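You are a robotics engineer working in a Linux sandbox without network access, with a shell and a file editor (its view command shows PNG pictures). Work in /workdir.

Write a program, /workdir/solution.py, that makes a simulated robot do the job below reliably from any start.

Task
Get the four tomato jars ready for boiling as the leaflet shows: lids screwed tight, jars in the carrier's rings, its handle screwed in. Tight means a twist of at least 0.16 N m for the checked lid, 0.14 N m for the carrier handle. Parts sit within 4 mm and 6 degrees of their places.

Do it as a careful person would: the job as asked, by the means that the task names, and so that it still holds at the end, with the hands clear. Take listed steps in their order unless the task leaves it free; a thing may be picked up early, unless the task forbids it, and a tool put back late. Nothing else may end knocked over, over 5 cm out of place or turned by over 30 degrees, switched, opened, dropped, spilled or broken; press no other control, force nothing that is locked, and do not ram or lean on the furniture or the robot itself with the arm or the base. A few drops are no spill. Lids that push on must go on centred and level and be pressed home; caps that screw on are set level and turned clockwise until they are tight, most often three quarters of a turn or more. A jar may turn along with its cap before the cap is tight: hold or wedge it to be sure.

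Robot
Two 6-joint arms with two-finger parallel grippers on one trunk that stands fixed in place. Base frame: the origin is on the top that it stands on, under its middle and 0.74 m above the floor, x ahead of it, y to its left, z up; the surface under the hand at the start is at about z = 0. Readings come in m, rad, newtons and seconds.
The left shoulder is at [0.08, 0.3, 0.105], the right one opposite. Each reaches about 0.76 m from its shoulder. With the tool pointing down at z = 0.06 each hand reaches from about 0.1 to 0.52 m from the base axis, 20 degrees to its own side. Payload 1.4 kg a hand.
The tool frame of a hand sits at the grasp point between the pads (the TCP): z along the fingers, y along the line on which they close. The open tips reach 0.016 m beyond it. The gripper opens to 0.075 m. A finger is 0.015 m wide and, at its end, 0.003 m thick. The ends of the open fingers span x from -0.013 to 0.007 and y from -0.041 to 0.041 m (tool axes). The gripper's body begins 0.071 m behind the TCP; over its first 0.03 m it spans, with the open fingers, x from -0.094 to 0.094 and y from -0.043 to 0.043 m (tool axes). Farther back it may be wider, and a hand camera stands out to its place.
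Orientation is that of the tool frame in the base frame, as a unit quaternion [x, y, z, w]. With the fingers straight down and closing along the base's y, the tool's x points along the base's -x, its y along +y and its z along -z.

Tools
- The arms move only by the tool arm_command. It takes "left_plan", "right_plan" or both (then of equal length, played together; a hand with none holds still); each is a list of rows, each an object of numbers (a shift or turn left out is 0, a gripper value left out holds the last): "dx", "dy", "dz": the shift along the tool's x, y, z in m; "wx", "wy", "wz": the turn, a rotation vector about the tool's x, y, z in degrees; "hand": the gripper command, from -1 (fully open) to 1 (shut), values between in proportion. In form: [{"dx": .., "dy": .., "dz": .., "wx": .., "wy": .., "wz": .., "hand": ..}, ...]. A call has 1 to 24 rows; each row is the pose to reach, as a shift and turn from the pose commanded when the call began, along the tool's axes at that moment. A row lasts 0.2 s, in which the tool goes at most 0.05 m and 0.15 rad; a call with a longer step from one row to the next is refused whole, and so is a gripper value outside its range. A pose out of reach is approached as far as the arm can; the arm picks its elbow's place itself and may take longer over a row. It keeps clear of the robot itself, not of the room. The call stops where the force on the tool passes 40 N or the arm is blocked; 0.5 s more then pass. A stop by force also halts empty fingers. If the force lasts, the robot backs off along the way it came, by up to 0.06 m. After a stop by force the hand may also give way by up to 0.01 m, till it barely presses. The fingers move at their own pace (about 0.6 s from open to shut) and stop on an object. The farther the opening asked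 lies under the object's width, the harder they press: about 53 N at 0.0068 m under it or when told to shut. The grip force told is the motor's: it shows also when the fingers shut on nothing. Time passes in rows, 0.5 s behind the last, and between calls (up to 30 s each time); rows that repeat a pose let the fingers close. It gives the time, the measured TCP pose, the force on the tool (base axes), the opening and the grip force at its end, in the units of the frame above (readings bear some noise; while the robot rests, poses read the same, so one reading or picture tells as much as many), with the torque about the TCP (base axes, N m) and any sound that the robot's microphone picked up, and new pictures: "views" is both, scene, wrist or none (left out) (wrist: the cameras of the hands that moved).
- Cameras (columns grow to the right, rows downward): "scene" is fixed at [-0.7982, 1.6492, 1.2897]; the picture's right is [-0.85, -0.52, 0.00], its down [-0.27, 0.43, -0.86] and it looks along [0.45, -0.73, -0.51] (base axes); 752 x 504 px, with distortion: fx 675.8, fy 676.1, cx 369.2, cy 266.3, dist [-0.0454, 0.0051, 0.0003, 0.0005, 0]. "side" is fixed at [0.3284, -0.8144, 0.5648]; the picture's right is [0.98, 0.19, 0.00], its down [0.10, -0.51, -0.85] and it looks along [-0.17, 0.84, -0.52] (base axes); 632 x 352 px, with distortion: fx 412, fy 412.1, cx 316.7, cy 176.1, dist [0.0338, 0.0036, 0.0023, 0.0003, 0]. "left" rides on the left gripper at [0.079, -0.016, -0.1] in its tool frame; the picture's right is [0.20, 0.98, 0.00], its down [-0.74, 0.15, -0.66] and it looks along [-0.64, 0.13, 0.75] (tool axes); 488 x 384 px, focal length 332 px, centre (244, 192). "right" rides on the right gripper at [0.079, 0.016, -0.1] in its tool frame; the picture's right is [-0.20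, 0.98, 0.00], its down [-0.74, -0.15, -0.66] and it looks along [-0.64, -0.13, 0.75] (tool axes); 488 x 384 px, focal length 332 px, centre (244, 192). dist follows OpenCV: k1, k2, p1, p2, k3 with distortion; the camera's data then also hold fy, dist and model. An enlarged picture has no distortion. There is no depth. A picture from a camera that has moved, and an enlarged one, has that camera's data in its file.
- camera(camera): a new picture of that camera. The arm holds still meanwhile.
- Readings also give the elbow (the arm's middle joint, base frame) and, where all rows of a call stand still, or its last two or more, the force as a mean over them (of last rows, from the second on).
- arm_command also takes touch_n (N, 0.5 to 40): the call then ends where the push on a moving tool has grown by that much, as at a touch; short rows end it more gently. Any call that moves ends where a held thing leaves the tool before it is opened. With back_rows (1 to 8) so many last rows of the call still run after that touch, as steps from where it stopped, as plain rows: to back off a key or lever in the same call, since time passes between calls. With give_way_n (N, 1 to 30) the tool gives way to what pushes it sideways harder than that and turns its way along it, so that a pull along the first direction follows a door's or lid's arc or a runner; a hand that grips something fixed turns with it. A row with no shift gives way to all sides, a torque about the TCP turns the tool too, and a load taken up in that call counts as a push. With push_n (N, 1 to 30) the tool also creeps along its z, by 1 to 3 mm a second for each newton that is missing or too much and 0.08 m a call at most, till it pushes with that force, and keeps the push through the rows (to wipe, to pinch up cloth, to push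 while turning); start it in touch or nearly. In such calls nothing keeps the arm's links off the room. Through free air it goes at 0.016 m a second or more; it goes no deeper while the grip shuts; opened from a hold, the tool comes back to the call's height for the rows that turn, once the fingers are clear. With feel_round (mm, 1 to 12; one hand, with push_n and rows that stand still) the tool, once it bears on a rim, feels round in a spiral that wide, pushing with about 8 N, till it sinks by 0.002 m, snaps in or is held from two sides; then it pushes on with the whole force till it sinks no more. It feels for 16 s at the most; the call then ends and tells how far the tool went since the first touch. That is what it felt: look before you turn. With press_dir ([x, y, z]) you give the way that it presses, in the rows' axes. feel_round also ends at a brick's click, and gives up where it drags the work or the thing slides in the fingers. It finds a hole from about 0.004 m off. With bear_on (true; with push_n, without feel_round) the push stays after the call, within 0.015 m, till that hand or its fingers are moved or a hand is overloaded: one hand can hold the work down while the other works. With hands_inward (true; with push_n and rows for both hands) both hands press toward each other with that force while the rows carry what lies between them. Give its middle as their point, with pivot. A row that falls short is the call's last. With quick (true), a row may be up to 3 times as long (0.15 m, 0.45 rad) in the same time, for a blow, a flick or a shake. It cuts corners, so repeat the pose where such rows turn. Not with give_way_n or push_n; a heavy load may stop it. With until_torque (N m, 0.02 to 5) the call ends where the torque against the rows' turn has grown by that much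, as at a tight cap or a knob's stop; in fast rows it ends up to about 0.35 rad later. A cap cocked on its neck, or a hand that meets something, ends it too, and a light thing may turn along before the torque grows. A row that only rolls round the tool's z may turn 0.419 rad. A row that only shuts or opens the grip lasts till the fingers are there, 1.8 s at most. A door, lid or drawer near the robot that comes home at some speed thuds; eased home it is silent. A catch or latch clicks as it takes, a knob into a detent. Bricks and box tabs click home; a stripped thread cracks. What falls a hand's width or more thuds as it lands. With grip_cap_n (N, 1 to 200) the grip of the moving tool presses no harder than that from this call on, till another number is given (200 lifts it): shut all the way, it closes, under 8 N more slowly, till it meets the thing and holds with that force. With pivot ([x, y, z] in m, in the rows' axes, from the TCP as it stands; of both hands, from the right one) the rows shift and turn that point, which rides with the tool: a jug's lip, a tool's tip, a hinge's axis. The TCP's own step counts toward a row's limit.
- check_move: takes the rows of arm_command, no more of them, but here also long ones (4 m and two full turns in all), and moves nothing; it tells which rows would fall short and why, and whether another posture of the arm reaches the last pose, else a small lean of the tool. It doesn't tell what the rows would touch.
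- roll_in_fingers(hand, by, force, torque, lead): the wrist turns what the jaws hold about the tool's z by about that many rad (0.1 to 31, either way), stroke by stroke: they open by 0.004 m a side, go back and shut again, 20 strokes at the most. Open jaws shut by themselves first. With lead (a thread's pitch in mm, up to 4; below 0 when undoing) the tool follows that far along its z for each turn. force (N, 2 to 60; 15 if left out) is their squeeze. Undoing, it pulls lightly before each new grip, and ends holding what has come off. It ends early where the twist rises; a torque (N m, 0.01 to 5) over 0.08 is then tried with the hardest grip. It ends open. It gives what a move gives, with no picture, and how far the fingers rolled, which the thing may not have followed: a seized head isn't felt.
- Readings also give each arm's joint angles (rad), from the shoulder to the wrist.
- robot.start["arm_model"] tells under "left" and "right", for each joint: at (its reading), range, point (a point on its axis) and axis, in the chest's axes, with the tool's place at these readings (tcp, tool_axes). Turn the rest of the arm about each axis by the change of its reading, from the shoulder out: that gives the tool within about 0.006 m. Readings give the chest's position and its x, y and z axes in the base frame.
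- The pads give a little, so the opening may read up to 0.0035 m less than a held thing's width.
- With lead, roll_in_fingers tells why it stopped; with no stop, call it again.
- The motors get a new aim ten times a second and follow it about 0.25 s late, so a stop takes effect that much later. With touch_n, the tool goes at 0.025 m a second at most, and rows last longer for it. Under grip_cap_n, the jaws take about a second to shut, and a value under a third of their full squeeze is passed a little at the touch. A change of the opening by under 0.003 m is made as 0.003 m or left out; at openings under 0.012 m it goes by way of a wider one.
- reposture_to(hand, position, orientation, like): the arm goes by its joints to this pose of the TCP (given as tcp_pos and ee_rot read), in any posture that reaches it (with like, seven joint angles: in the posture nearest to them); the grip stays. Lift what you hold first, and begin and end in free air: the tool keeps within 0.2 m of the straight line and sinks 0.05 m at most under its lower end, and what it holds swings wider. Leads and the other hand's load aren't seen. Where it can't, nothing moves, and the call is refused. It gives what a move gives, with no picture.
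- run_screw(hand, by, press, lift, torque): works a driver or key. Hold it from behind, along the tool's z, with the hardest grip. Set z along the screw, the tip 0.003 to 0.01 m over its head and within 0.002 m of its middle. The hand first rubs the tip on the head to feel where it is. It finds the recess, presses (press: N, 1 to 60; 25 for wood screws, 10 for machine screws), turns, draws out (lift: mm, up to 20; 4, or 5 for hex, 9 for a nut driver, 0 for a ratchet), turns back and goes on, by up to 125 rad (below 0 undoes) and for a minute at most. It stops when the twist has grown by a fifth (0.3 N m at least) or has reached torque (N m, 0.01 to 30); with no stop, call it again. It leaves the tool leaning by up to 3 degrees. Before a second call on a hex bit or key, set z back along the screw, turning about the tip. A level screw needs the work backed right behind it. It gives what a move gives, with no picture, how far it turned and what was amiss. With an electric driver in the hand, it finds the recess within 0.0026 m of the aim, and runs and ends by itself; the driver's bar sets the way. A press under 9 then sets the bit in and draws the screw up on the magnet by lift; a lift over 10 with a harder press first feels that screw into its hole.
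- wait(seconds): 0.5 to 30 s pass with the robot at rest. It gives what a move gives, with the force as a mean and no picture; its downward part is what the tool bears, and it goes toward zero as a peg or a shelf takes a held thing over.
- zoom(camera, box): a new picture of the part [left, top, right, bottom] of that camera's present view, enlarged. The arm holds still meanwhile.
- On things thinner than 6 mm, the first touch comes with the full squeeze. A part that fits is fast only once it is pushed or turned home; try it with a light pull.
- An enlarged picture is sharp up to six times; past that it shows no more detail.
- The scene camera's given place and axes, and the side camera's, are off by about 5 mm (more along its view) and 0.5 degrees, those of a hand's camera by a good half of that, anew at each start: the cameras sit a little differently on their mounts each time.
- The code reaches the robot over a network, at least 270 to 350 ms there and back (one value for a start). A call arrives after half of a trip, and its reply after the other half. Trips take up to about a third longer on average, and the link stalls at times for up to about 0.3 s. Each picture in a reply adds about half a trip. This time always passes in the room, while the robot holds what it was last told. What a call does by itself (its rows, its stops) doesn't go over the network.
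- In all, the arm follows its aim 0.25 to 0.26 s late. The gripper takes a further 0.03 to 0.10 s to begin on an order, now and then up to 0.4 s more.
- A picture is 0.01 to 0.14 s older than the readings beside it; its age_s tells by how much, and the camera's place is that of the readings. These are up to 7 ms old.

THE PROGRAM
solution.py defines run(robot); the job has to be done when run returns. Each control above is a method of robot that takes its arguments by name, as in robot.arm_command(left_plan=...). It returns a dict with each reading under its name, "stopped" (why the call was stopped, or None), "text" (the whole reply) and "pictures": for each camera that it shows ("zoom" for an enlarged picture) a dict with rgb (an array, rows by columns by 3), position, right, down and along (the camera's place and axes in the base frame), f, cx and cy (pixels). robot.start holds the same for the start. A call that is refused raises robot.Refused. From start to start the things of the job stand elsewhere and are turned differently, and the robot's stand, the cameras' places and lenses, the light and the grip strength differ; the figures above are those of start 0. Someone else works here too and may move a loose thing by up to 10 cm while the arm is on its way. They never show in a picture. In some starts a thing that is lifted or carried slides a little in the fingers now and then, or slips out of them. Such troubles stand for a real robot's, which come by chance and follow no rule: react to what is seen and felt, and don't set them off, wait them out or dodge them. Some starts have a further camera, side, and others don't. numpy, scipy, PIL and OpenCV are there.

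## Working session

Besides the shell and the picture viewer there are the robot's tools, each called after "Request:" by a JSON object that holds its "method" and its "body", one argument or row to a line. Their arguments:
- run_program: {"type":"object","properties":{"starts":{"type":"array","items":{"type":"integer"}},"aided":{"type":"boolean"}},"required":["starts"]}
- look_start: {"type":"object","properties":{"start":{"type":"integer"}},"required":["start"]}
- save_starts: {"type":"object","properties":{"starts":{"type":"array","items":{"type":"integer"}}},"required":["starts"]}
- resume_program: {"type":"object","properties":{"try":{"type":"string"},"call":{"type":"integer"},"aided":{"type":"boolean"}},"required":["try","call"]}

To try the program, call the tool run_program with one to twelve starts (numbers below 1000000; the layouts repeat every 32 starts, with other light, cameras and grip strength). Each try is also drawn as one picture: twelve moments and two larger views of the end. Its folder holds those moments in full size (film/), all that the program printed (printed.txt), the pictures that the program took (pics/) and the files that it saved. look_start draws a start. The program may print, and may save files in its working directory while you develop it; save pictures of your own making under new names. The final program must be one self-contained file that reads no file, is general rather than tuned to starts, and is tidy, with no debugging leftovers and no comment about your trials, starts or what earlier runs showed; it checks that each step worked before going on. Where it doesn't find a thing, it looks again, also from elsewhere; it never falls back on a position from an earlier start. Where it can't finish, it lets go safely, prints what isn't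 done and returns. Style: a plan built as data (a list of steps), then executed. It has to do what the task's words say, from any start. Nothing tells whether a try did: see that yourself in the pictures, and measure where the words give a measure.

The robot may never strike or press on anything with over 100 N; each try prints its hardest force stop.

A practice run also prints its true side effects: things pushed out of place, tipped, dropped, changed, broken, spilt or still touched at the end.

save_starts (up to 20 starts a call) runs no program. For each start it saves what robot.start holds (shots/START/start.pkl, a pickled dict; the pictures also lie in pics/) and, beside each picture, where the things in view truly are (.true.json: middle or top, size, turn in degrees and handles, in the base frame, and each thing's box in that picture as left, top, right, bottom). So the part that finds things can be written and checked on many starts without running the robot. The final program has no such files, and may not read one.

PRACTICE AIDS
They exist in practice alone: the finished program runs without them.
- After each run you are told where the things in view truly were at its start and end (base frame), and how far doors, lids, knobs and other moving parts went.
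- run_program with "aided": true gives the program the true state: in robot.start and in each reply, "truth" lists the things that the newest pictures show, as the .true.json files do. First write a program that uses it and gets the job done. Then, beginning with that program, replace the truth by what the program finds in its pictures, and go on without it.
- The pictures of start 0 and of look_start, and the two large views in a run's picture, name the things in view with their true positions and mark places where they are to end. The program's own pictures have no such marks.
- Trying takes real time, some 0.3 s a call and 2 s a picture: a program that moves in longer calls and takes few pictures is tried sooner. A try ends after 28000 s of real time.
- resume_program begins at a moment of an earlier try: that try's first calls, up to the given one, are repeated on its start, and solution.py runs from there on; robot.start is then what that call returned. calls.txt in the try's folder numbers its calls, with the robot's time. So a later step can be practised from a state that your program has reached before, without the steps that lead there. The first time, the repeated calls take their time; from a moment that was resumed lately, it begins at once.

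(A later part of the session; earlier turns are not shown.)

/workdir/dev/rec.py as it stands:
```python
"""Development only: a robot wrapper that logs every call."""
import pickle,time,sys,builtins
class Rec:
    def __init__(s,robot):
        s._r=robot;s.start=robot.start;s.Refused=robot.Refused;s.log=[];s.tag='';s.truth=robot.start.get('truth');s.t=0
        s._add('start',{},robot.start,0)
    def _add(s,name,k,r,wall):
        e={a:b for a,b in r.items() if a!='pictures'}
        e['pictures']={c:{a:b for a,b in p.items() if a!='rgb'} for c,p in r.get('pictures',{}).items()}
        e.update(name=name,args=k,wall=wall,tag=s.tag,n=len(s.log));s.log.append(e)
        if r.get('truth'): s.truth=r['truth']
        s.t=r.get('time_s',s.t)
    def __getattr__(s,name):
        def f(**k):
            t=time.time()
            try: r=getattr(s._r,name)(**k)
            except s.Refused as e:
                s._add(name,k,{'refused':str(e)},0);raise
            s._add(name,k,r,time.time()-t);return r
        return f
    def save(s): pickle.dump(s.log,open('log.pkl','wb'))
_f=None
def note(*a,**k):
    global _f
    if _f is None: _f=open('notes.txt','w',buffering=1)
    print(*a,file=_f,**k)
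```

```bash
cd /workdir && cat src/i_skill.py
```

```text
from h_plan import *  # DEV
# ---------------------------------------------------------------------------
# Picking up, setting down and screwing
# ---------------------------------------------------------------------------

FAST, SLOW = 0.1, 0.035  # rad a row, along a thread and at its end


def best_hold(cell, arm, thing, places, grip, rise=LIFT):
    """The best of these places for a grip, and the tool's pose there."""
    T, cost = holds(cell, arm, thing, places, grip, rise)
    if np.isinf(cost.min()):
        raise Trouble(f"the {arm.hand} arm has no room for the {thing.kind.name}")
    return places[cost.argmin()], T[cost.argmin()]


def same_hold(T, place, grip):
    """The tool's pose for a grip on a part at this place that is turned most like T."""
    options = place @ turn(2, rad(np.arange(0, 360, 0.25))) @ grip.T
    return options[norm((options - T)[:, :3, :3].reshape(-1, 9)).argmin()]


def room_above(cell, arm, T, rise):
    """A pose above T for the loaded hand: by rise at least, and above the jars if the arm can."""
    poses = lifted(T, np.arange(rise, max(rise, 0.17 - T[2, 3]) + 0.005, 0.01)[:, None])
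    space = Space(arm, cell.shapes(arm), arm.width, arm.held.grip.carrying(arm.held.thing.kind))
    return poses[max(np.cumprod(space.rate(poses, 0.06)[1] > 0.004).sum() - 1, 0)]


def stand_before(cell, arm, grip, T, alone=True):
    if alone:
        cell.park(cell.other(arm))
    with cell.risking(T):
        cell.go(arm, inverse(arm.hand, backed(T, grip.back))[0], grip.opening)


def close_fingers(arm, grip, name):
    arm.set_grip(grip.width - 0.01)
    trace("closed", arm)  # DEV
    if not -0.005 < arm.width - grip.width < 0.002:
        arm.set_grip(grip.opening)
        raise Trouble(f"the fingers did not close on the {name} as they should")


def take_hold(cell, arm, grip, T, name):
    """Move the open hand along its fingers to T, and close it there."""
    with cell.risking(T):
        arm.settle(backed(T, grip.back), 0.002)
        if not arm.feel_toward(T, 12) or norm((arm.T - T)[:3, 3]) < 0.007:
            arm.settle(T)
        trace("at grip", arm, T)  # DEV
        if norm((arm.T - T)[:3, 3]) > 0.004:
            raise Trouble(f"the fingers met something on their way to the {name}")
        close_fingers(arm, grip, name)


def open_fingers(arm, grip, push=0):
    """Open, and take back a push at the same time."""
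    arm.send(raised(arm.aim, 0.0002 * push)[None], grip=1 - 2 * grip.opening / OPENING)
    arm.aim = arm.read


def pick_up(cell, arm, thing, grip):
    """Take a part; tells False, with nothing touched, when a last look does not show it where it was."""
    T = best_hold(cell, arm, thing, thing.T[None], grip)[1]
    stand_before(cell, arm, grip, T)
    view = cell.view(arm, thing.at, thing.kind.half + 0.03)
    if thing.in_sight(view) > 0.5:
        shown = follow_up(thing, thing.views + [view])
        trace("last look", thing, shown)  # DEV
        if not shown and (thing.missed_at is None or norm(thing.at - thing.missed_at) > 0.005):
            thing.missed_at = thing.at
            return False
        T = same_hold(T, thing.T, grip)
    take_hold(cell, arm, grip, T, thing.kind.name)
    arm.held = Held(thing, grip.as_it_lies(inv(arm.T) @ thing.T))
    if arm.glide(room_above(cell, arm, arm.T, LIFT), 0.015) not in (None, FELL_SHORT):
        raise Trouble(f"the {thing.kind.name} did not come up")
    return True


def look_in_hand(cell, arm, base=None):
    """Measure anew how the held part sits in the fingers, and where the part below it is, as far as they show."""
    thing, grip = arm.held.thing, arm.held.grip
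    view = cell.view(arm)
    thing.T = view.tool @ inv(grip.T)
    tilt = 0.12 if thing.kind is LID else 0.01
    shown = thing.kind is not HANDLE and thing.in_sight(view) > 0.4 and follow_up(thing, [view], [0.004, 0.004, tilt, tilt], 0.01)
    if shown:
        arm.held.grip = grip.as_it_lies(inv(view.tool) @ thing.T)
    trace("in hand", thing, shown, untwist(grip.T @ inv(arm.held.grip.T)) * [1e3, 1e3, 1e3, 57, 57, 57])  # DEV
    if base is not None:
        view.hide(thing.spheres())
        if base.in_sight(view) > 0.35:
            shown = follow_up(base, [view], [0.003, 0.0005, 0.002, 0.002])
            trace("base", base, shown)  # DEV


def bring_over(cell, arm, places, rise=LIFT, base=None):
    """Bring the held part high over the best of these places, which go with the base; returns the tool's goal."""
    thing = arm.held.thing
    for _ in range(3):
        grip, was = arm.held.grip, base and base.at
        place, T = best_hold(cell, arm, thing, places, grip, rise)
        cell.go(arm, inverse(arm.hand, room_above(cell, arm, T, rise))[0])
        look_in_hand(cell, arm, base)
        if base is not None:
            places = place = pose((base.at - was) * [1, 1, 0]) @ place[None]
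        if angle(grip.T[2, :3], arm.held.grip.T[2, :3]) < 0.06:
            break
    T = same_hold(T, place.reshape(4, 4), arm.held.grip)
    arm.settle(raised(T, arm.T[2, 3] - T[2, 3]), 0.002, 2)
    return T


def hover(arm, T, height):
    if arm.glide(raised(T, height), 0.012):
        raise Trouble(f"the {arm.held.thing.kind.name} was stopped on its way down")
    arm.settle(raised(T, height), 0.0006, 4)
    trace("hover", arm, raised(T, height))  # DEV


def pressing(arm, force):
    return {"push_n": force, "press_dir": [float(v) for v in -arm.T[2, :3]]}


def let_go(arm):
    thing, grip = arm.held.thing, arm.held.grip
    thing.T, thing.views, arm.held = arm.T @ inv(grip.T), [], None
    open_fingers(arm, grip)
    arm.glide(backed(thing.T @ grip.T, grip.back), 0.015)
    return thing


def put_down(cell, arm, places):
    """Put the held part on the best of these free places."""
    T = bring_over(cell, arm, places)
    with cell.risking(T):
        hover(arm, T, 0.016)
        met = arm.feel_toward(raised(T, -0.018))
        trace("down", arm, T, met)  # DEV
        if not met or arm.T[2, 3] - T[2, 3] > 0.014:
            raise Trouble(f"the {arm.held.thing.kind.name} did not come to rest where it should")
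    let_go(arm)


def put_home(cell, arm, T, rim):
    """Lower the held part into its seat, where the tool is at T; rim is how much higher it stands when it has missed."""
    with cell.risking(T):
        hover(arm, T, rim + 0.007)
        met = arm.feel_toward(raised(T, -0.012))
        trace("down", arm, T, met)  # DEV
        if not met and not arm.feel_toward(raised(T, -0.022)):
            raise Trouble(f"the {arm.held.thing.kind.name} met nothing to rest on")
        if arm.T[2, 3] - T[2, 3] > 0.4 * rim:
            arm.send(np.array([arm.aim] * 3), feel_round=6, **pressing(arm, 8))
            trace("felt", arm, T, arm.reply["text"])  # DEV
        if arm.T[2, 3] - T[2, 3] > 0.7 * rim:
            raise Trouble(f"the {arm.held.thing.kind.name} did not go into its place")


def watch_stud(cell, holder, T):
    """Bring the free arm to where it sees the stud while the holder goes down to T; returns its view and the stud's top."""
    arm, near = cell.other(holder), apply(cell.carrier, STUD_TOP * Z)
    low = [balls(robot_spheres(holder.hand, inverse(holder.hand, raised(T, by))[0], holder.width)) for by in (0, 0.05, 0.1)]
    tried = np.zeros((0, 1, 3))
    for _ in range(3):
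        q = cell.vantage(arm, near, near, (0.27, 0.31, 0.35, 0.4), (0.28, 0.35, 0.43), cell.shapes(arm) + low + holder.held.thing.shapes(),
                         cell.obstacles([holder.held.thing]) + low, lambda ways: 4 * ramp(angle(ways, tried), 0.3, 0.1).sum(0))
        if q is None:
            break
        cell.go(arm, q, OPENING)
        view = cell.view(arm, near + 0.01 * Z, 0.035)
        stud, score = match_edges(view, STUD_END, near, 0.008)
        trace("stud", (stud, stud - near, view.T[:3, 3] - near), round(float(score), 2))  # DEV
        if score > 0.35:
            return view, stud
        tried = np.r_[tried, [[view.T[:3, 3] - near]]]
    raise Trouble("did not get to see the stud")


def set_on_stud(cell, arm, T):
    """Lower the held handle to T under the other arm's eye. Where its socket lands on top of the stud, aim better."""
    watcher, knob = cell.other(arm), apply(T @ inv(arm.held.grip.T), arm.held.grip.height * Z)
    empty, stud = watch_stud(cell, arm, T)

    def socket_at(*heights):
        """For each height of its end over the stud's top, how far the socket is seen beside the stud, and how clearly."""
        view = cell.view(watcher, apply(cell.carrier, (STUD_TOP + 0.01) * Z), 0.035)
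        found = [match_edges(view, SOCKET_END, stud + height * Z, 0.018, empty) for height in heights]
        trace("socket", *[w for socket, score in found for w in ((socket - stud) * 1e3, round(float(score), 2))])  # DEV
        if max(score for _, score in found) < 0.1:
            raise Trouble("lost sight of the handle's socket")
        return [((socket - stud) * [1, 1, 0], score) for socket, score in found]

    def landing():
        """How far beside the stud the socket has landed, and whether it looks sunk onto it."""
        (off, on_top), (sunk_off, sunk) = socket_at(0, THREAD_TOP - STUD_TOP)
        return off, sunk > on_top and norm(sunk_off) < 0.003

    def swung(T, off):
        """The handle can only swing about its knob in the fingers, so that is how it is steered."""
        return pose(knob) @ twist(np.r_[0, 0, 0, np.cross(Z, off) / (knob[2] - THREAD_TOP)]) @ pose(-knob) @ T

    def sink(height):
        """Press lightly down from this height over T, as far as the handle goes."""
        while True:
            arm.play(raised(T, height - np.array([[0.002], [0.006]])))
            was, height = height, arm.T[2, 3] - T[2, 3]
            trace("rub", 0, np.zeros(2), np.zeros(2), (arm.T - T)[:3, 3] * 1e3, arm.held.thing)  # DEV
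            if height > was - 0.0008 or height < -0.01:
                return height

    if arm.feel_toward(raised(T, 0.018), 12, 0.012):
        raise Trouble("the handle met something on its way down")
    hover(arm, T, 0.016)
    T, top, creep = swung(T, socket_at(0.008)[0][0]), 0.008, np.zeros(3)
    for k in range(20):
        arm.play(raised(T, top + np.array([[0.012], [0.01], [0.006], [0.003]])))
        height = sink(top + 0.002)
        off, sunk = landing()
        top = max(height, top)
        if not sunk and norm(off) < 0.003:
            arm.play(pose(0.002 * np.r_[CIRCLE[::8], CIRCLE[::8], [0 * Z]] + (height - 0.005) * Z) @ T)
            was, height = height, sink(height)
            sunk = height < was - 0.002 and landing()[1]
        if sunk and height < top - 0.004:
            return cell.park(watcher)
        arm.play(raised(T, top + np.array([[0.004], [0.01]])))
        creep += 0.3 * (k > 0) * np.clip(off, -0.003, 0.003)
        T = swung(T, 0.7 * off + creep)
    raise Trouble("the handle did not find its stud")


def fetch(cell, thing, goals, rise=LIFT):
    """Take a part in such a grip that it can be brought to a goal, after putting it down as often as that needs.

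    A lying jar whose ends can't be seen is first laid in the open."""
    for _ in range(7):
        arm = first_move(cell, thing, goals, rise)[1] if thing.views else cell.nearer_arm(thing.at)
        if not cell.inspect(arm, thing, 3):
            raise Trouble(f"the {thing.kind.name} is no longer where it was")
        known = thing.kind is not JAR or thing.upright or thing.mouth_seen
        aims = goals if known else free_places(cell, thing, False, 40)
        cost, arm, grip, place = first_move(cell, thing, aims, rise, known)
        trace("plan", thing, round(cost, 2), arm.hand, (GRIPS[thing.kind] + CRAMPED_GRIPS[thing.kind]).index(grip), None if place is None else (place[:3, 3], place[:3, 2]))  # DEV
        if np.isinf(cost):
            break
        if pick_up(cell, arm, thing, grip):
            if place is None and known:
                return arm
            put_down(cell, arm, aims if place is None else place[None])
    raise Trouble(f"found no way to bring the {thing.kind.name} to its place")


def about(point, angles):
    """Turns about the upright axis through a point."""
    return pose(point) @ turn(2, angles) @ pose(-point)


def stroke(arm, grip, length, pace, push, torque):
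    """Press the gripped part down and turn it clockwise; returns how far, and whether the torque ended it."""
    arm.send(np.array([arm.aim] * (3 + push // 7)), **pressing(arm, push))
    start = arm.T
    angles = np.linspace(0, -length, min(int(np.ceil(abs(length) / pace)), 23) + 1)[1:]
    stopped = arm.play(about((start @ inv(grip.T))[:3, 3], angles) @ start, until_torque=torque, **pressing(arm, push))
    turned = start[:3, :3] @ arm.T[:3, :3].T
    trace("stroke", arm, round(float(np.degrees(np.arctan2(turned[1, 0], turned[0, 0])))), stopped and stopped[:60])  # DEV
    return np.arctan2(turned[1, 0], turned[0, 0]), bool(stopped) and "torque" in stopped


def screw(cell, thing, strokes, most, push, torque, helper=None):
    """Screw a part down until two strokes running end on the torque, by `most` rad at most; tells if they did."""
    arm, grip, first, length = strokes
    trace("strokes", arm.hand, round(float(np.degrees(np.arctan2(grip.T[0, 2], -grip.T[2, 2])))), round(float(np.degrees(length))))  # DEV
    stand_before(cell, arm, grip, first, not helper)
    take_hold(cell, arm, grip, first, thing.kind.name)
    stops = 0
    while True:
        step = SLOW if stops or helper else FAST
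        turned, stopped = stroke(arm, grip, min(length, 22 * step, most + 0.1), step, push, torque)
        stops = stopped * (1 + stops * (turned < 0.3))
        thing.turned, most = thing.turned + turned, most - max(turned, 0.2)
        open_fingers(arm, grip, push)
        if helper:
            helper.take_readings(arm.reply)
            if helper.width < 2 * JAR_R - 0.007:
                raise Trouble("the jar slipped out of the fingers that held it still")
        if stops == 2 or most < 0:
            break
        arm.play(about(thing.at, np.linspace(-turned, 0, int(abs(turned) / 0.135) + 2)) @ first)
        arm.settle(first, 0.001)
        close_fingers(arm, grip, thing.kind.name)
    arm.glide(backed(about(thing.at, -turned) @ first, grip.back), 0.015)
    return stops == 2
```

```bash
cd /workdir && cat src/j_main.py; cat dev/build.py dev/devrun.py dev/ed.py
```

```text
from i_skill import *  # DEV
# ---------------------------------------------------------------------------
# The steps of the job
# ---------------------------------------------------------------------------

SET_HEIGHT = {JAR: PLATE_H + JAR_H / 2, LID: 0.091, HANDLE: 0.084}
TIGHT_HEIGHT = {LID: 0.087, HANDLE: 0.078}
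LID_TURN, HANDLE_TURN = rad(280), rad(8 * 360)
LID_TORQUE, HANDLE_TORQUE = 0.3, 0.25  # N m, with a margin for the friction of the joints
STUD = "stud"
TRIES = 7


@contextlib.contextmanager
def reported(aim):
    """Print a trouble that comes up on the way to an aim, and go on."""
    try:
        yield
    except Trouble as trouble:
        print(f"Trying to {aim}: {trouble}.")
        trace("TROUBLE", aim, trouble)  # DEV


def seat_pose(cell, kind, seat):
    """Where a part is when it has just been set in its place."""
    if kind is LID:
        under = cell.seated(JAR, seat).at
    else:
        under = apply(cell.carrier, cell.rings[seat] if kind is JAR else np.zeros(3))
    return pose([*under[:2], SET_HEIGHT[kind]])


def open_seats(cell):
    """The kinds and seats that could take a part now."""
    seats = [(LID if cell.seated(JAR, k) else JAR, k) for k in range(len(RINGS)) if not cell.seated(LID, k)]
    return seats or [(HANDLE, STUD)] * (not cell.seated(HANDLE, STUD))


def map_table(cell):
    """Find the carrier, calibrate both arms on it, and find all else."""
    for arm in cell.arms:
        arm.errors = ERROR_MEAN.copy()
        if arm.T[2, 3] < 0.15:
            arm.follow([arm.q, arm.q - [0, 0.35, 0, 0, 0, 0]])
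    views = cell.survey(0.12 * (cell.surveys > 0))
    sightings = list(filter(None, (sight_carrier(view, [0.3, 0], 0.28) for view in views if view.q[0] > 0)))
    if not sightings:
        raise Trouble("did not find the carrier")
    guess = laid_flat(max(sightings, key=lambda sighting: sighting.holes.sum()).carrier())
    cell.carrier, sightings = calibrate(cell.arms, sightings, guess)
    cell.calibrate_arms(sightings)
    for arm in cell.arms:
        arm.white = white_of([view for view in views if view.arm is arm])
    for view in views:
        view.refresh()
    cell.leaflet = find_leaflet(views)
    if cell.leaflet is None:
        raise Trouble("did not find the leaflet")
    cell.boards, cell.trivets = find_boards(views), find_trivet(views)
    cell.rings = RINGS[np.argsort(-norm(apply(cell.carrier, RINGS) - foot("left")))]
    find_parts(cell, views)


def find_parts(cell, views):
    """Find the loose parts in these pictures; while some are missing, in new ones from other places."""
    likely = [(kind, seat_pose(cell, kind, seat)) for kind, seat in open_seats(cell)]
    try:
        for shaken in (0.12, 0.2, None):
            if cell.take_stock(views, likely) or shaken is None:
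                break
            views = cell.survey(shaken)
    finally:
        cell.mapped = True
    for kind, seat in open_seats(cell):
        for thing in cell.loose(kind):
            if norm(thing.at - seat_pose(cell, kind, seat)[:3, 3]) < 0.012:
                with reported(f"see if the {kind.name} has got to its place"):
                    confirm(cell, cell.nearer_arm(thing.at), thing, seat)


def choose(cell, kind, goal, rise=LIFT):
    """The loose part to take next: of those that are easy to bring, the one nearest to the carrier."""
    things = sorted(cell.loose(kind), key=lambda thing: norm(thing.at - cell.carrier[:3, 3]))
    if not things:
        raise Trouble(f"did not find a loose {kind.name}")
    costs = []
    for thing in things[:len(things) * (len(things) > 1)]:
        costs.append(first_move(cell, thing, goal[None], rise)[0])
        if costs[-1] < (2.5 if norm(thing.at - cell.carrier[:3, 3]) < 0.16 else 1) * RELAY_COST:
            return thing
    return things[np.argmin(costs or [0])]


def confirm(cell, arm, thing, seat):
    """Look whether a part that was let go sits upright in its place."""
    place = seat_pose(cell, thing.kind, seat)
    thing.T, thing.seat = place, seat
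    there = False
    try:
        seen = cell.inspect(arm, thing, 3)
        off = thing.at - place[:3, 3]
        there = (seen and norm(off[:2]) < (0.009 if thing.kind is HANDLE else 0.005) and angle(thing.T[:3, 2], Z) < 0.1
                 and (-0.005 < off[2] < 0.008 if thing.kind is JAR else -0.009 < off[2] < 0.004))
        trace("confirm", thing, seen, there, off * 1e3)  # DEV
    finally:
        thing.seat = seat if there else None
    if not there:
        raise Trouble(f"the {thing.kind.name} does not sit in its place")
    thing.T = pose([*thing.at[:2], place[2, 3]])


def measure(cell, arm, thing):
    """Measure anew where a seated part is, with the jar under a lid; returns the height that it was seen at."""
    stack = [(other, other.at[2]) for other in cell.things if other.seat == thing.seat]
    if not cell.inspect(arm, thing, 4):
        thing.seat = None
        raise Trouble(f"the {thing.kind.name} is no longer where it was")
    trace("again", thing)  # DEV
    x, y, height = thing.at
    for other, z in stack:
        other.T = pose([x, y, z])
    return height


def measure_load(cell, arm):
    """Measure all four jars anew, and place the carrier by them."""
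    tops = [cell.seated(LID, k) or cell.seated(JAR, k) for k in range(len(RINGS))]
    for top in tops:
        measure(cell, arm, top)
    places = np.array([top.at for top in tops]) * [1, 1, 0]
    cell.carrier = pose(places.mean(0), rot(2, np.arctan2(np.cross(cell.rings, places)[:, 2].sum(), (cell.rings * places).sum())))


def look_again(cell, arm, thing):
    """Measure a seated part anew, and the whole load if it has shifted."""
    was = thing.at
    height = measure(cell, arm, thing)
    if norm((thing.at - was)[:2]) > 0.0045 and thing.kind is not HANDLE:
        measure_load(cell, arm)
    return height


def follow_carrier(cell):
    """Look where the carrier stands now, until a picture shows it where it is expected."""
    seen = np.zeros((0, 1, 3))
    for _ in range(5):
        mark = Thing(LID, pose(apply(cell.carrier, cell.empty_rings().mean(0) + PLATE_H * Z)))
        view = cell.look_at(cell.nearer_arm(mark.at), mark, lambda ways: 4 * ramp(angle(ways, seen), 0.3, 0.1).sum(0), (0.05, 0.15, 0.3), True)
        seen = np.r_[seen, [[view.T[:3, 3] - mark.at]]]
        was, (carrier, holes) = cell.carrier, cell.carrier_in(view)
        trace("ring", untwist(inv(was) @ carrier)[[0, 1, 5]] * [1e3, 1e3, 57], round(holes, 1))  # DEV
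        if holes > 4:
            cell.move_carrier(carrier)
            if norm((carrier - was)[:3, 3]) < 0.008:
                return
    raise Trouble("the carrier is no longer where it was")


def seat_jar(cell, seat):
    follow_carrier(cell)
    place = seat_pose(cell, JAR, seat)
    arm = fetch(cell, choose(cell, JAR, place), place[None])
    T = bring_over(cell, arm, place[None])
    carrier, holes = cell.carrier_in(cell.view(arm))
    trace("under", untwist(inv(cell.carrier) @ carrier)[[0, 1, 5]] * [1e3, 1e3, 57], round(holes, 1))  # DEV
    if holes < -2 or holes > 4 and norm((carrier - cell.carrier)[:3, 3]) > 0.006:
        follow_carrier(cell)
        T = bring_over(cell, arm, seat_pose(cell, JAR, seat)[None])
    put_home(cell, arm, T, RING_TOP - PLATE_H)
    confirm(cell, arm, let_go(arm), seat)


def set_lid(cell, seat):
    jar = cell.seated(JAR, seat)
    lid = choose(cell, LID, seat_pose(cell, LID, seat))
    look_again(cell, cell.nearer_arm(lid.at), jar)
    places = seat_pose(cell, LID, seat)[None]
    arm = fetch(cell, lid, places)
    put_home(cell, arm, bring_over(cell, arm, places, base=jar), 0.006)
    confirm(cell, arm, let_go(arm), seat)


def run_lid_down(cell, seat):
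    """Pressed down, the jar stays still until the lid is nearly tight."""
    lid = cell.seated(LID, seat)
    lid.T = pose([*lid.at[:2], TIGHT_HEIGHT[LID]])
    arm = plan_strokes(cell, lid, LID_TURNS)[0]
    look_again(cell, arm, lid)
    screw(cell, lid, plan_strokes(cell, lid, LID_TURNS), LID_TURN - lid.turned, 20, 0.16)
    lid.down = True


def tighten_lid(cell, seat):
    """One hand holds the jar while the other turns the lid."""
    lid, jar = cell.seated(LID, seat), cell.seated(JAR, seat)
    look_again(cell, cell.nearer_arm(lid.at), lid)
    (helper, pinch, T), strokes = plan_held_strokes(cell, lid, jar)
    stand_before(cell, helper, pinch, T)
    take_hold(cell, helper, pinch, T, "jar")
    trace("pinched", jar, np.array([-unit(helper.T[:3, 2] * [1, 1, 0]) @ (helper.T - T)[:3, 3]]) * 1e3)  # DEV
    with cell.risking(T):
        tight = screw(cell, lid, strokes, 2 * np.pi, 8, LID_TORQUE, helper)
    cell.park(cell.other(helper))
    open_fingers(helper, pinch)
    helper.glide(backed(T, pinch.back), 0.015)
    check_tight(cell, cell.other(helper), lid, tight)


def check_tight(cell, arm, thing, tight):
    """A part is tight if the torque ended its turning, and it is seen to be down on its seat."""
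    if not tight:
        raise Trouble(f"the {thing.kind.name} turns on and on")
    if look_again(cell, arm, thing) > TIGHT_HEIGHT[thing.kind] + 0.003:
        raise Trouble(f"the {thing.kind.name} is not seen to be screwed home")
    thing.tight = True


def set_handle(cell, seat):
    rise = 0.095
    handle = choose(cell, HANDLE, seat_pose(cell, HANDLE, seat), rise)
    measure_load(cell, cell.nearer_arm(handle.at))
    places = seat_pose(cell, HANDLE, seat)[None]
    arm = fetch(cell, handle, places, rise)
    set_on_stud(cell, arm, bring_over(cell, arm, places, rise))
    confirm(cell, arm, let_go(arm), seat)


def tighten_handle(cell, seat):
    handle = cell.seated(HANDLE, seat)
    handle.T = pose([*handle.at[:2], (SET_HEIGHT[HANDLE] + TIGHT_HEIGHT[HANDLE]) / 2])
    arm = plan_strokes(cell, handle, KNOB_TURNS)[0]
    look_again(cell, arm, handle)
    check_tight(cell, arm, handle, screw(cell, handle, plan_strokes(cell, handle, KNOB_TURNS), HANDLE_TURN, 5, HANDLE_TORQUE))


def unload(cell, arm):
    """Put what a hand holds on a free place; failing that, on whatever is under it."""
    thing = arm.held.thing
    for _ in range(3):
        with reported(f"put the {thing.kind.name} down"):
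            if arm.held:
                arm.glide(room_above(cell, arm, arm.T, LIFT), 0.015)
                put_down(cell, arm, np.concatenate([free_places(cell, thing, upright, 150) for upright in (True, False)
                                                    if thing.kind is not (HANDLE if upright else LID)]))
    if arm.held:
        arm.feel_toward(raised(arm.T, -arm.T[2, 3]))
        let_go(arm)


def clear_hands(cell):
    """Put down what is held, and draw both arms back."""
    for arm in cell.arms:
        with reported(f"clear the {arm.hand} hand"):
            if arm.held:
                unload(cell, arm)
            elif arm.T[2, 3] < 0.16:
                arm.set_grip(max(arm.width, min(arm.width + 0.016, OPENING)))
                ways = np.array([backed(arm.T, 0.05), backed(arm.T, 0.025), raised(arm.T, 0.03), arm.T])
                arm.glide(ways[np.argmax(arm.reach(ways)[1] > 0.01)], 0.015)
    for arm in cell.arms:
        with reported(f"draw the {arm.hand} arm back"):
            cell.park(arm)


def recover(cell):
    """After a trouble, empty the hands and look over the whole table again."""
    clear_hands(cell)
    if cell.rings is None:
        return
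    cell.mapped = False
    views = cell.survey()
    if len(cell.empty_rings()):
        carrier, hits, misses = max((track_carrier(view, cell.carrier, cell.empty_rings()) for view in views), key=lambda found: found[1])
        carrier = carrier if hits > 5 else None
    else:
        carrier = find_full_carrier(views, cell.carrier)
    trace("carrier", None if carrier is None else untwist(inv(cell.carrier) @ carrier)[[0, 1, 5]] * [1e3, 1e3, 57])  # DEV
    if carrier is not None and norm((carrier - cell.carrier)[:3, 3]) > 0.012:
        cell.move_carrier(carrier)
    find_parts(cell, views)


class Step:
    def __init__(self, name, act, done, *args):
        self.name, self.act, self.done, self.args = name, act, done, args
        self.tries = 0


def make_plan():
    def is_(kind, state):
        return lambda cell, seat: bool(getattr(cell.seated(kind, seat), state, False))
    plan = [Step("find the carrier and the parts", map_table, lambda cell: cell.rings is not None)]
    plan += [Step(f"stand jar {k + 1} in its ring", seat_jar, is_(JAR, "upright"), k) for k in range(4)]
    for k in range(4):
        plan += [Step(f"set lid {k + 1} on its jar", set_lid, is_(LID, "upright"), k),
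                 Step(f"screw lid {k + 1} down", run_lid_down, is_(LID, "down"), k),
                 Step(f"tighten lid {k + 1}", tighten_lid, is_(LID, "tight"), k)]
    return plan + [Step("set the handle on its stud", set_handle, is_(HANDLE, "upright"), STUD),
                   Step("screw the handle tight", tighten_handle, is_(HANDLE, "tight"), STUD)]


def carry_out(cell, plan):
    """Do the first step that is not done, again and again; returns the steps that remain."""
    while True:
        remaining = [step for step in plan if not step.done(cell, *step.args)]
        if not remaining or remaining[0].tries == TRIES:
            return remaining
        step = remaining[0]
        step.tries += 1
        trace("STEP", step.name)  # DEV
        with reported(step.name):
            step.act(cell, *step.args)
            continue
        with reported("find the parts again"):
            recover(cell)


def run(robot):
    cell = Cell(robot)
    remaining = carry_out(cell, make_plan())
    clear_hands(cell)
    print("Not done: " + "; ".join(step.name for step in remaining) if remaining else "All done.")
import glob,sys,re
parts=[]
for f in sorted(glob.glob('/workdir/src/[a-j]_*.py')):
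    parts.append(''.join(l for l in open(f) if not l.rstrip().endswith('# DEV')).strip('\n'))
s='\n\n\n'.join(parts)+'\n'
assert 'trace(' not in s
compile(s,'solution.py','exec')
open('/workdir/final.py','w').write(s)
if sys.argv[1]=='final': open('/workdir/solution.py','w').write(s)
else: open('/workdir/solution.py','w').write(f"import sys\nsys.path[:0]=['/workdir/src','/workdir/dev']\nfrom {sys.argv[1]} import run\n")
print(len(s.split('\n')),'lines')
"""Development only: runs the job with logs, and can go on from a saved step."""
import os,sys,pickle,time,traceback,glob,io
import g_cell,h_plan,i_skill,j_main
from j_main import *
from rec import *
np.set_printoptions(precision=1,suppress=True,linewidth=250)
G={}
NAMES={'JAR':JAR,'LID':LID,'HANDLE':HANDLE}
class P(pickle.Pickler):
    def persistent_id(s,o):
        if isinstance(o,Rec): return 'robot'
        if isinstance(o,Kind): return o.name.upper()
        if isinstance(o,Sighting): return 'none'
class U(pickle.Unpickler):
    def persistent_load(s,k): return G.get('robot') if k=='robot' else NAMES.get(k)
def true_of(t):
    r=G['robot'];c=[x for x in (r.truth or []) if x['name'].split()[-1]==t.kind.name]
    if not c: return ''
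    x=min(c,key=lambda x:norm(t.at-x['centre']));return f" err{(t.at-x['centre'])*1e3} tt{x['tilt']} ty{x['yaw']:.0f}"
def fmt(w,prev):
    if isinstance(w,Thing): return f"{w.kind.name}{(w.at*1e3).round().astype(int)} t{np.degrees(angle(w.T[:3,2],Z)):.0f} h{np.degrees(np.arctan2(w.T[1,2],w.T[0,2])):.0f}"+true_of(w)
    if isinstance(w,Arm): return f"{w.hand[0]}{w.T[:3,3]*1e3} F{w.force} M{w.torque[2]:.2f} w{w.width*1e3:.1f} g{w.grip_force:.0f}"
    if isinstance(w,np.ndarray) and w.shape==(4,4) and isinstance(prev,Arm): return f"off{(prev.T-w)[:3,3]*1e3} {np.degrees(norm(untwist(inv(w)@prev.T)[3:])):.1f}deg"
    if isinstance(w,str) and '\n' in w: return ' | '.join(l for l in w.split('\n') if not l.startswith(('left_','right_','time_s','chest','truth','right joints','left joints')))[:400]
    if isinstance(w,tuple): return ' '.join(str(np.round(np.asarray(x)*1e3).astype(int)) for x in w)
    return str(w)
def trace(*words):
    r=G['robot'];n=G['base']+len(r.log)-1
    note(f"{r.t:6.1f} c{n} v{len(G['views'])}",*[fmt(w,p) for w,p in zip(words,(None,)+words)])
    if words[0] in('STEP','MARK'):
        with open(f'state_{r.t:.1f}.pkl','wb') as f: P(f).dump((G['cell'],n))
        save()
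def save():
    G['robot'].save();pickle.dump(G['views'],open('views.pkl','wb'))
for m in (g_cell,h_plan,i_skill,j_main): m.trace=trace
_view=Cell.view
def view(s,arm,*a):
    v=_view(s,arm,*a);G['views'].append(dict(hand=arm.hand,q=v.q,f=v.f,centre=v.centre,width=v.width,load=v.load,T=v.T,tool=v.tool,white=arm.white,n=len(G['robot'].log)-1,truth=G['robot'].truth,free=cv2.imencode('.png',v.free)[1],jpg=cv2.imencode('.jpg',v.rgb,[1,97,cv2.IMWRITE_JPEG_SAMPLING_FACTOR,cv2.IMWRITE_JPEG_SAMPLING_FACTOR_444])[1]));return v
Cell.view=view
def begin(robot):
    r=G['robot']=Rec(robot);G['views']=[];G['base']=0
    if robot.start.get('time_s',1)==0: cell=Cell(r)
    else:
        no=os.getcwd().split('start')[-1];f=min(sorted(glob.glob(f"/workdir/runs/*_start{no}/state_*.pkl"))[::-1],key=lambda f:abs(float(f.split('state_')[1][:-4])-robot.start['time_s']));note('from',f,robot.start['time_s'])
        cell,G['base']=U(open(f,'rb')).load()
    G['cell']=cell;return cell
def runner(job):
    def run(robot):
        cell=begin(robot)
        try: job(cell)
        except Exception: print(traceback.format_exc()[-600:]);note(traceback.format_exc())
        save();print('t %.0f cpu %.0f'%(G['robot'].t,time.process_time()))
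    return run
@runner
def run(cell):
    remaining=carry_out(cell,make_plan());trace('MARK');clear_hands(cell)
    print("Not done from: "+remaining[0].name if remaining else "All done.")
def sub(f,a,b):
    f='/workdir/src/'+f+'.py';s=open(f).read();assert s.count(a)==1,(f,a,s.count(a));open(f,'w').write(s.replace(a,b))
def cut(f,a,b,new):
    f='/workdir/src/'+f+'.py';s=open(f).read();i=s.index(a);j=s.index(b,i) if b else len(s);open(f,'w').write(s[:i]+new+s[j:])
```

```bash
cd /workdir/dev && cat x9.py; echo ------; cat t50.py; echo ------; cat p3.py; echo -----; cat ev.py lt.py ll.py; echo ----; cat rec.py; ls; ls ../runs | tail -30
```

```text
from devrun import *
def tr(arm):
    T=G['robot'].truth;p=arm.T[:3,3]
    a,j=[min([x for x in T if x['name'].endswith(k)],key=lambda x:norm(p-x['centre'])) for k in('lid','jar')]
    return np.array(a['centre']),np.array(j['centre']),a['tilt'],j['tilt']
def st(arm,z0):
    a,j,t,tj=tr(arm);return '%2.0f,%2.0f z%.0f t%d j%d r%.1f F%.0f'%(*(a-j)[:2]*1e3,a[2]*1e3,t,tj,(arm.T[2,3]-z0)*1e3,arm.force[2])
@runner
def run(cell):
    seat=next(k for k in range(4) if not cell.seated(LID,k));rng=cell.rng
    jar = cell.seated(JAR, seat)
    lid = choose(cell, LID, seat_pose(cell, LID, seat))
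    look_again(cell, cell.nearer_arm(lid.at), jar)
    places = seat_pose(cell, LID, seat)[None]
    arm = fetch(cell, lid, places)
    T=bring_over(cell, arm, places, base=jar)
    hover(arm,T,.013);a,j,_,_=tr(arm);d=arm.T[:3,3]-a;z0=d[2]
    note('X est z seated',(T[2,3]-z0)*1e3)
    for k in range(30):
        j=tr(arm)[1];r=[0,2,3,4,5][k//2%5]*1e-3;off=r*CIRCLE[rng.integers(48)]
        P=T.copy();P[:2,3]=(j+d+off)[:2]
        arm.glide(raised(P,.013),.012);arm.settle(raised(P,.013),.001,2);o=[st(arm,z0)];t0=G['robot'].t
        if k%2==0:
            arm.send(np.array([arm.aim]*3),feel_round=6,**pressing(arm,6));o.append(st(arm,z0));o.append(fmt(arm.reply['text'],None)[42:120])
        else:
            arm.send(np.array([arm.aim]*8),**pressing(arm,2));o.append(st(arm,z0))
            s=np.arange(1,24);sp=CIRCLE[(s*8)%48]*np.minimum(s*.00028,(23-s)*.0015)[:,None]
            arm.send(pose(sp)@arm.aim,**pressing(arm,3));o.append(st(arm,z0))
        note('X','AB'[k%2],*o,'%.0fs'%(G['robot'].t-t0),sep=' | ')
        arm.glide(raised(P,.014),.012)
------
from dv import *
# all close views of lying jars: statistics of the facing end, by truth
import os
rows=[]
for d in sorted(glob.glob('/workdir/runs/0[12]*/views.pkl')):
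    run=d.split('/')[-2]
    if int(run.split('start')[-1]) not in (0,2,4,6,7,14,16,20,27,29): continue
    try: V=views(run)
    except Exception as e: print(run,e);continue
    for v in V:
        if v.f<345 or v.load: continue
        for x in v.truth or []:
            if x['name']=='tomato jar' and 80<x['tilt']<100 and x['centre'][2]<.045:
                c=np.array(x['centre']);u=v.project(c)
                if norm(u-[244,192])>70 or norm(v.T[:3,3]-c)>.4: continue
                ax=rot(2,rad(x['yaw']+90))[:,0]
                way=unit(v.T[:3,3]-c);out=[]
                sg=np.sign(way@ax)
                for z in (.03*sg,-.015*sg):
                    P=apply(frame(c+z*ax,way),chart((0,0),.021,.001,0.).reshape(-1,3)).reshape(42,42,3) if 0 else None
                    g=chart((0,0),.02,.001,0.);P=g@frame(c,way)[:3,:3].T+c+z*ax
                    t=Tones(v,v.project(P));col=sample(v.rgb,v.project(P))/v.arm.white
                    sat=(col[...,0]-col[...,1:].max(-1))/(col[...,0]+8)
                    out+=[cv2.blur(t.red*t.free,(9,9))[4:-4,4:-4].max(),cv2.blur(sat*t.free,(9,9))[4:-4,4:-4].max()]
                th=Thing(JAR,frame(c,ax));cl=th.colouring(v)
                rows.append((run,v.i,c,abs(way@ax),out,cl))
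pickle.dump(rows,open('/tmp/mouth.pkl','wb'))
R=[r for r in rows if r[3]>.4]
for r in sorted(R,key=lambda r:r[4][1]): print(r[0],r[1],'%.2f'%r[3],np.array(r[4]))
C=np.array([r[5] for r in rows if r[5]]);print(len(C),np.percentile(C,[0,2,10,50,100],axis=0))
------
from p1 import *
import h_plan
def lean(g): return f"{np.degrees(np.arctan2(g.T[0,2],-g.T[2,2])):.0f}"
info=[]
h_plan.trace=lambda *w:info.append(w)
for s in eval(sys.argv[1]):
    c=make(s,0);t0=time.time();out=[]
    for k,j in enumerate(c.loose(JAR)): j.T=ring_place(c,k,JAR_Z);j.seat=k
    for k,l in enumerate(sorted(c.loose(LID),key=lambda t:norm(t.at-c.carrier[:3,3]))):
        l.T=ring_place(c,k,LID_TIGHT_Z);l.seat=k
        try: h,(a,g,T,ln)=plan_held_strokes(c,l,c.seated(JAR,k))
        except Trouble: out.append('NONE');continue
        q=lambda a,T:inverse(a.hand,T)[0];b=h[0]
        r1=Space(b,c.shapes(b)+[level(.012)],OPENING).route(PARK,q(b,backed(h[2],.03)),.022,c.rng) is None
        if r1: qq=q(b,backed(h[2],.03));print(qq,b.reach(backed(h[2],.03)[None])[1],links(b.hand,qq)[0][3],[Space(b,c.shapes(b)+[level(.012)],w).clearance(qq)*1e3 for w in (.075,.065)])
        b.read=forward(b.hand,b.read_joints(q(b,h[2])));b.width=.053
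        r2=Space(a,c.shapes(a)+[level(.012)],OPENING).route(PARK,q(a,backed(T,.025)),.022,c.rng) is None
        b.read=forward(b.hand,b.read_joints(PARK));b.width=OPENING
        out.append(f"{a.hand[0]}{lean(g)}:{np.degrees(ln):.0f}/{lean(h[1])},{(h[2][2,3]+h[2][2,2]*TIP)*1e3:.0f}p{(-(h[1].T[0,3]+h[1].T[0,2]*TIP)*-np.sign(h[1].T[0,2])-.01*h[1].T[2,2])*1e3:.0f}({info[-1][1]:.1f}){'!h'*r1}{'!t'*r2}")
    print(s,*out,'%.0fs'%(time.time()-t0),flush=True)
-----
"""true relative turn of each lid on its jar, and the handle's history"""
import pickle,sys,glob,numpy as np
def ev(run,hist=False):
    L=pickle.load(open(run+'/log.pkl','rb'));S={};H=[];last=None
    for e in L:
        T=e.get('truth')
        if not T or not e['pictures']: continue
        J=[x for x in T if x['name']=='tomato jar' and x['tilt']<5]
        C=[x for x in T if x['name']=='jar carrier']
        for x in T:
            if x['name']=='checked lid' and 0.08<x['centre'][2]<0.095:
                for j in J:
                    if np.hypot(*(np.array(j['centre'])-x['centre'])[:2])<0.005:
                        k=[k for k in S if np.hypot(*(np.array(k)-j['centre'][:2]))<0.02] or [tuple(j['centre'][:2])]
                        S.setdefault(k[0],[]).append((x['centre'][2],x['yaw']-j['yaw'],x['tilt']))
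            if x['name']=='carrier handle' and x['tilt']<40:
                h=(x['centre'],x['yaw'],x['tilt'],C and C[0]['centre'][:2],C and C[0]['yaw'])
                if h[:3]!=last: H.append((e['n'],)+h)
                last=h[:3]
    out=[]
    for k,v in S.items():
        v=[a for a in v if a[0]<0.0915]
        out.append(f"z{v[0][0]*1e3:.0f}>{v[-1][0]*1e3:.0f}:{(v[0][1]-v[-1][1])%360:.0f}"+(f"t{v[-1][2]}" if v[-1][2] else ''))
    print(run.split('/')[-1],' '.join(out))
    if hist:
        for h in H: print('  ',h)
if __name__=='__main__':
    for r in sorted(glob.glob(f'/workdir/runs/{sys.argv[1]}*')): ev(r,len(sys.argv)>2)
# lid turn relative to its jar after each stroke
import pickle,sys,glob,numpy as np
for d in sorted(glob.glob(f'/workdir/runs/{sys.argv[1]}_start*')):
    L=pickle.load(open(d+'/log.pkl','rb'));N=[l for l in open(d+'/notes.txt') if len(l.split())>3 and l.split()[1][0]=='c'];b=int(N[0].split()[1][1:]) if 'STEP' in N[0] else 0;o=[];step=''
    def rel(n,p):
        a,j=[min([x for x in L[n]['truth'] if x['name'].endswith(k)],key=lambda x:np.linalg.norm(p-x['centre'])) for k in('lid','jar')];return a['yaw']-j['yaw'],j['yaw'],np.array(a['centre'])
    for l in N:
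        w=l.split();n=int(w[1][1:])-b
        if w[3] in('STEP','MARK'):
            step=l
            if o and 'tighten lid' in l: o.append('||')
            elif o and 'screw lid' not in l: print(d.split('start')[-1],*o);o=[]
        if w[3]=='confirm' and w[4].startswith('lid') and 'True True' in l: r0,j0,p=rel(n,np.array(l.split('[')[1].split(']')[0].split(),float)/1e3)
        if w[3]=='stroke' and 'lid' in step:
            r,j,p=rel(n,p);k=[i for i,x in enumerate(w) if x[0]=='g' and x[1:].isdigit()][0]
            o.append('%d(%s%s j%d)'%((r0-r)%360,w[k+1],'' if w[k+2]=='None' else '!'+w[k-2][1:],(j0-j+180)%360-180));j0=j
# lid landings: true offset lid-jar at hover, first touch, end
import pickle,sys,glob,numpy as np
np.set_printoptions(precision=0,suppress=True,linewidth=250)
for d in sorted(glob.glob(f'/workdir/runs/{sys.argv[1]}_start*')):
    L=pickle.load(open(d+'/log.pkl','rb'));N=[l for l in open(d+'/notes.txt') if len(l.split())>3 and l.split()[1][0]=='c'];b=int(N[0].split()[1][1:]) if 'STEP' in N[0] else 0;on=False
    for l in N:
        w=l.split();n=int(w[1][1:])-b
        if w[3]=='plan': on=w[4].startswith('lid') and w[-1]=='None';g=w[-3][0]+w[-2];base='-'
        if not on: continue
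        if w[3]=='base': base=w[-1][0]
        if w[3]=='hover': n0=n;felt=''
        if w[3] in('down','felt'): n1=n;felt=w[3]
        if w[3]=='confirm':
            on=False;o=[]
            for e in (L[n0],L[n0+1],L[n1]):
                h='left' if 'left_plan' in e['args'] else 'right';p=np.array(e[h+'_tcp_pos'])
                a,j=[min([x for x in e['truth'] if x['name'].endswith(k)],key=lambda x:np.linalg.norm(p-x['centre'])) for k in('lid','jar')]
                o.append('%2.0f,%2.0f z%.0f t%d'%(*(np.array(a['centre'])-j['centre'])[:2]*1e3,a['centre'][2]*1e3,a['tilt']))
            print(d.split('start')[-1],g,base,' | '.join(o),felt,'OK' if 'True True' in l else 'BAD')
----
"""Development only: a robot wrapper that logs every call."""
import pickle,time,sys,builtins
class Rec:
    def __init__(s,robot):
        s._r=robot;s.start=robot.start;s.Refused=robot.Refused;s.log=[];s.tag='';s.truth=robot.start.get('truth');s.t=0
        s._add('start',{},robot.start,0)
    def _add(s,name,k,r,wall):
        e={a:b for a,b in r.items() if a!='pictures'}
        e['pictures']={c:{a:b for a,b in p.items() if a!='rgb'} for c,p in r.get('pictures',{}).items()}
        e.update(name=name,args=k,wall=wall,tag=s.tag,n=len(s.log));s.log.append(e)
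        if r.get('truth'): s.truth=r['truth']
        s.t=r.get('time_s',s.t)
    def __getattr__(s,name):
        def f(**k):
            t=time.time()
            try: r=getattr(s._r,name)(**k)
            except s.Refused as e:
                s._add(name,k,{'refused':str(e)},0);raise
            s._add(name,k,r,time.time()-t);return r
        return f
    def save(s): pickle.dump(s.log,open('log.pkl','wb'))
_f=None
def note(*a,**k):
    global _f
    if _f is None: _f=open('notes.txt','w',buffering=1)
    print(*a,file=_f,**k)
004_start22.pkl
004_start24.pkl
007_start2.sight
007_start29.sight
007_start3.sight
007_start7.sight
__pycache__
arm0.py
build.py
cam0.py
collect.py
collect2.py
data.py
devrun.py
dv.py
e1.py
e2.py
e3.py
e4.py
ed.py
ev.py
ev2.py
exp.py
fs.py
ht.py
ht2.py
jt.py
kin.py
kin0.py
lg.py
ll.py
lt.py
mv.py
p1.py
p2.py
p3.py
p4.py
p5.py
p6.py
rec.py
rubplot.py
state_0.pkl
state_15.pkl
state_16.pkl
state_20.pkl
state_22.pkl
state_24.pkl
state_27.pkl
state_29.pkl
state_6.pkl
state_8.pkl
sv.py
sv2.py
t1.py
t10.py
t11.py
t12.py
t13.py
t14.py
t15.py
t16.py
t17.py
t18.py
t19.py
t2.py
t20.py
t21.py
t22.py
t23.py
t24.py
t25.py
t26.py
t27.py
t28.py
t29.py
t3.py
t30.py
t31.py
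t32.py
t33.py
t34.py
t35.py
t36.py
t37.py
t38.py
t39.py
t39n.py
t4.py
t40.py
t41.py
t42.py
t43.py
t44.py
t45.py
t46.py
t47.py
t48.py
t49.py
t5.py
t50.py
t51.py
t52.py
t53.py
t54.py
t55.py
t6.py
t7.py
t8.py
t9.py
tt.py
vv.py
x1.py
x2.py
x3.py
x4.py
x5.py
x6.py
x7.py
x8.py
x9.py
024_start17
024_start22
024_start26
024_start29
024_start3
024_start5
025_start22
025_start26
025_start29
025_start3
025_start5
025_start7
026_start16
026_start19
026_start2
026_start22
026_start29
026_start3
026_start5
026_start6
026_start7
026_start8
027_start1
027_start11
028_start1
029_start1
030_start1
031_start19
032_start19
033_start19
```

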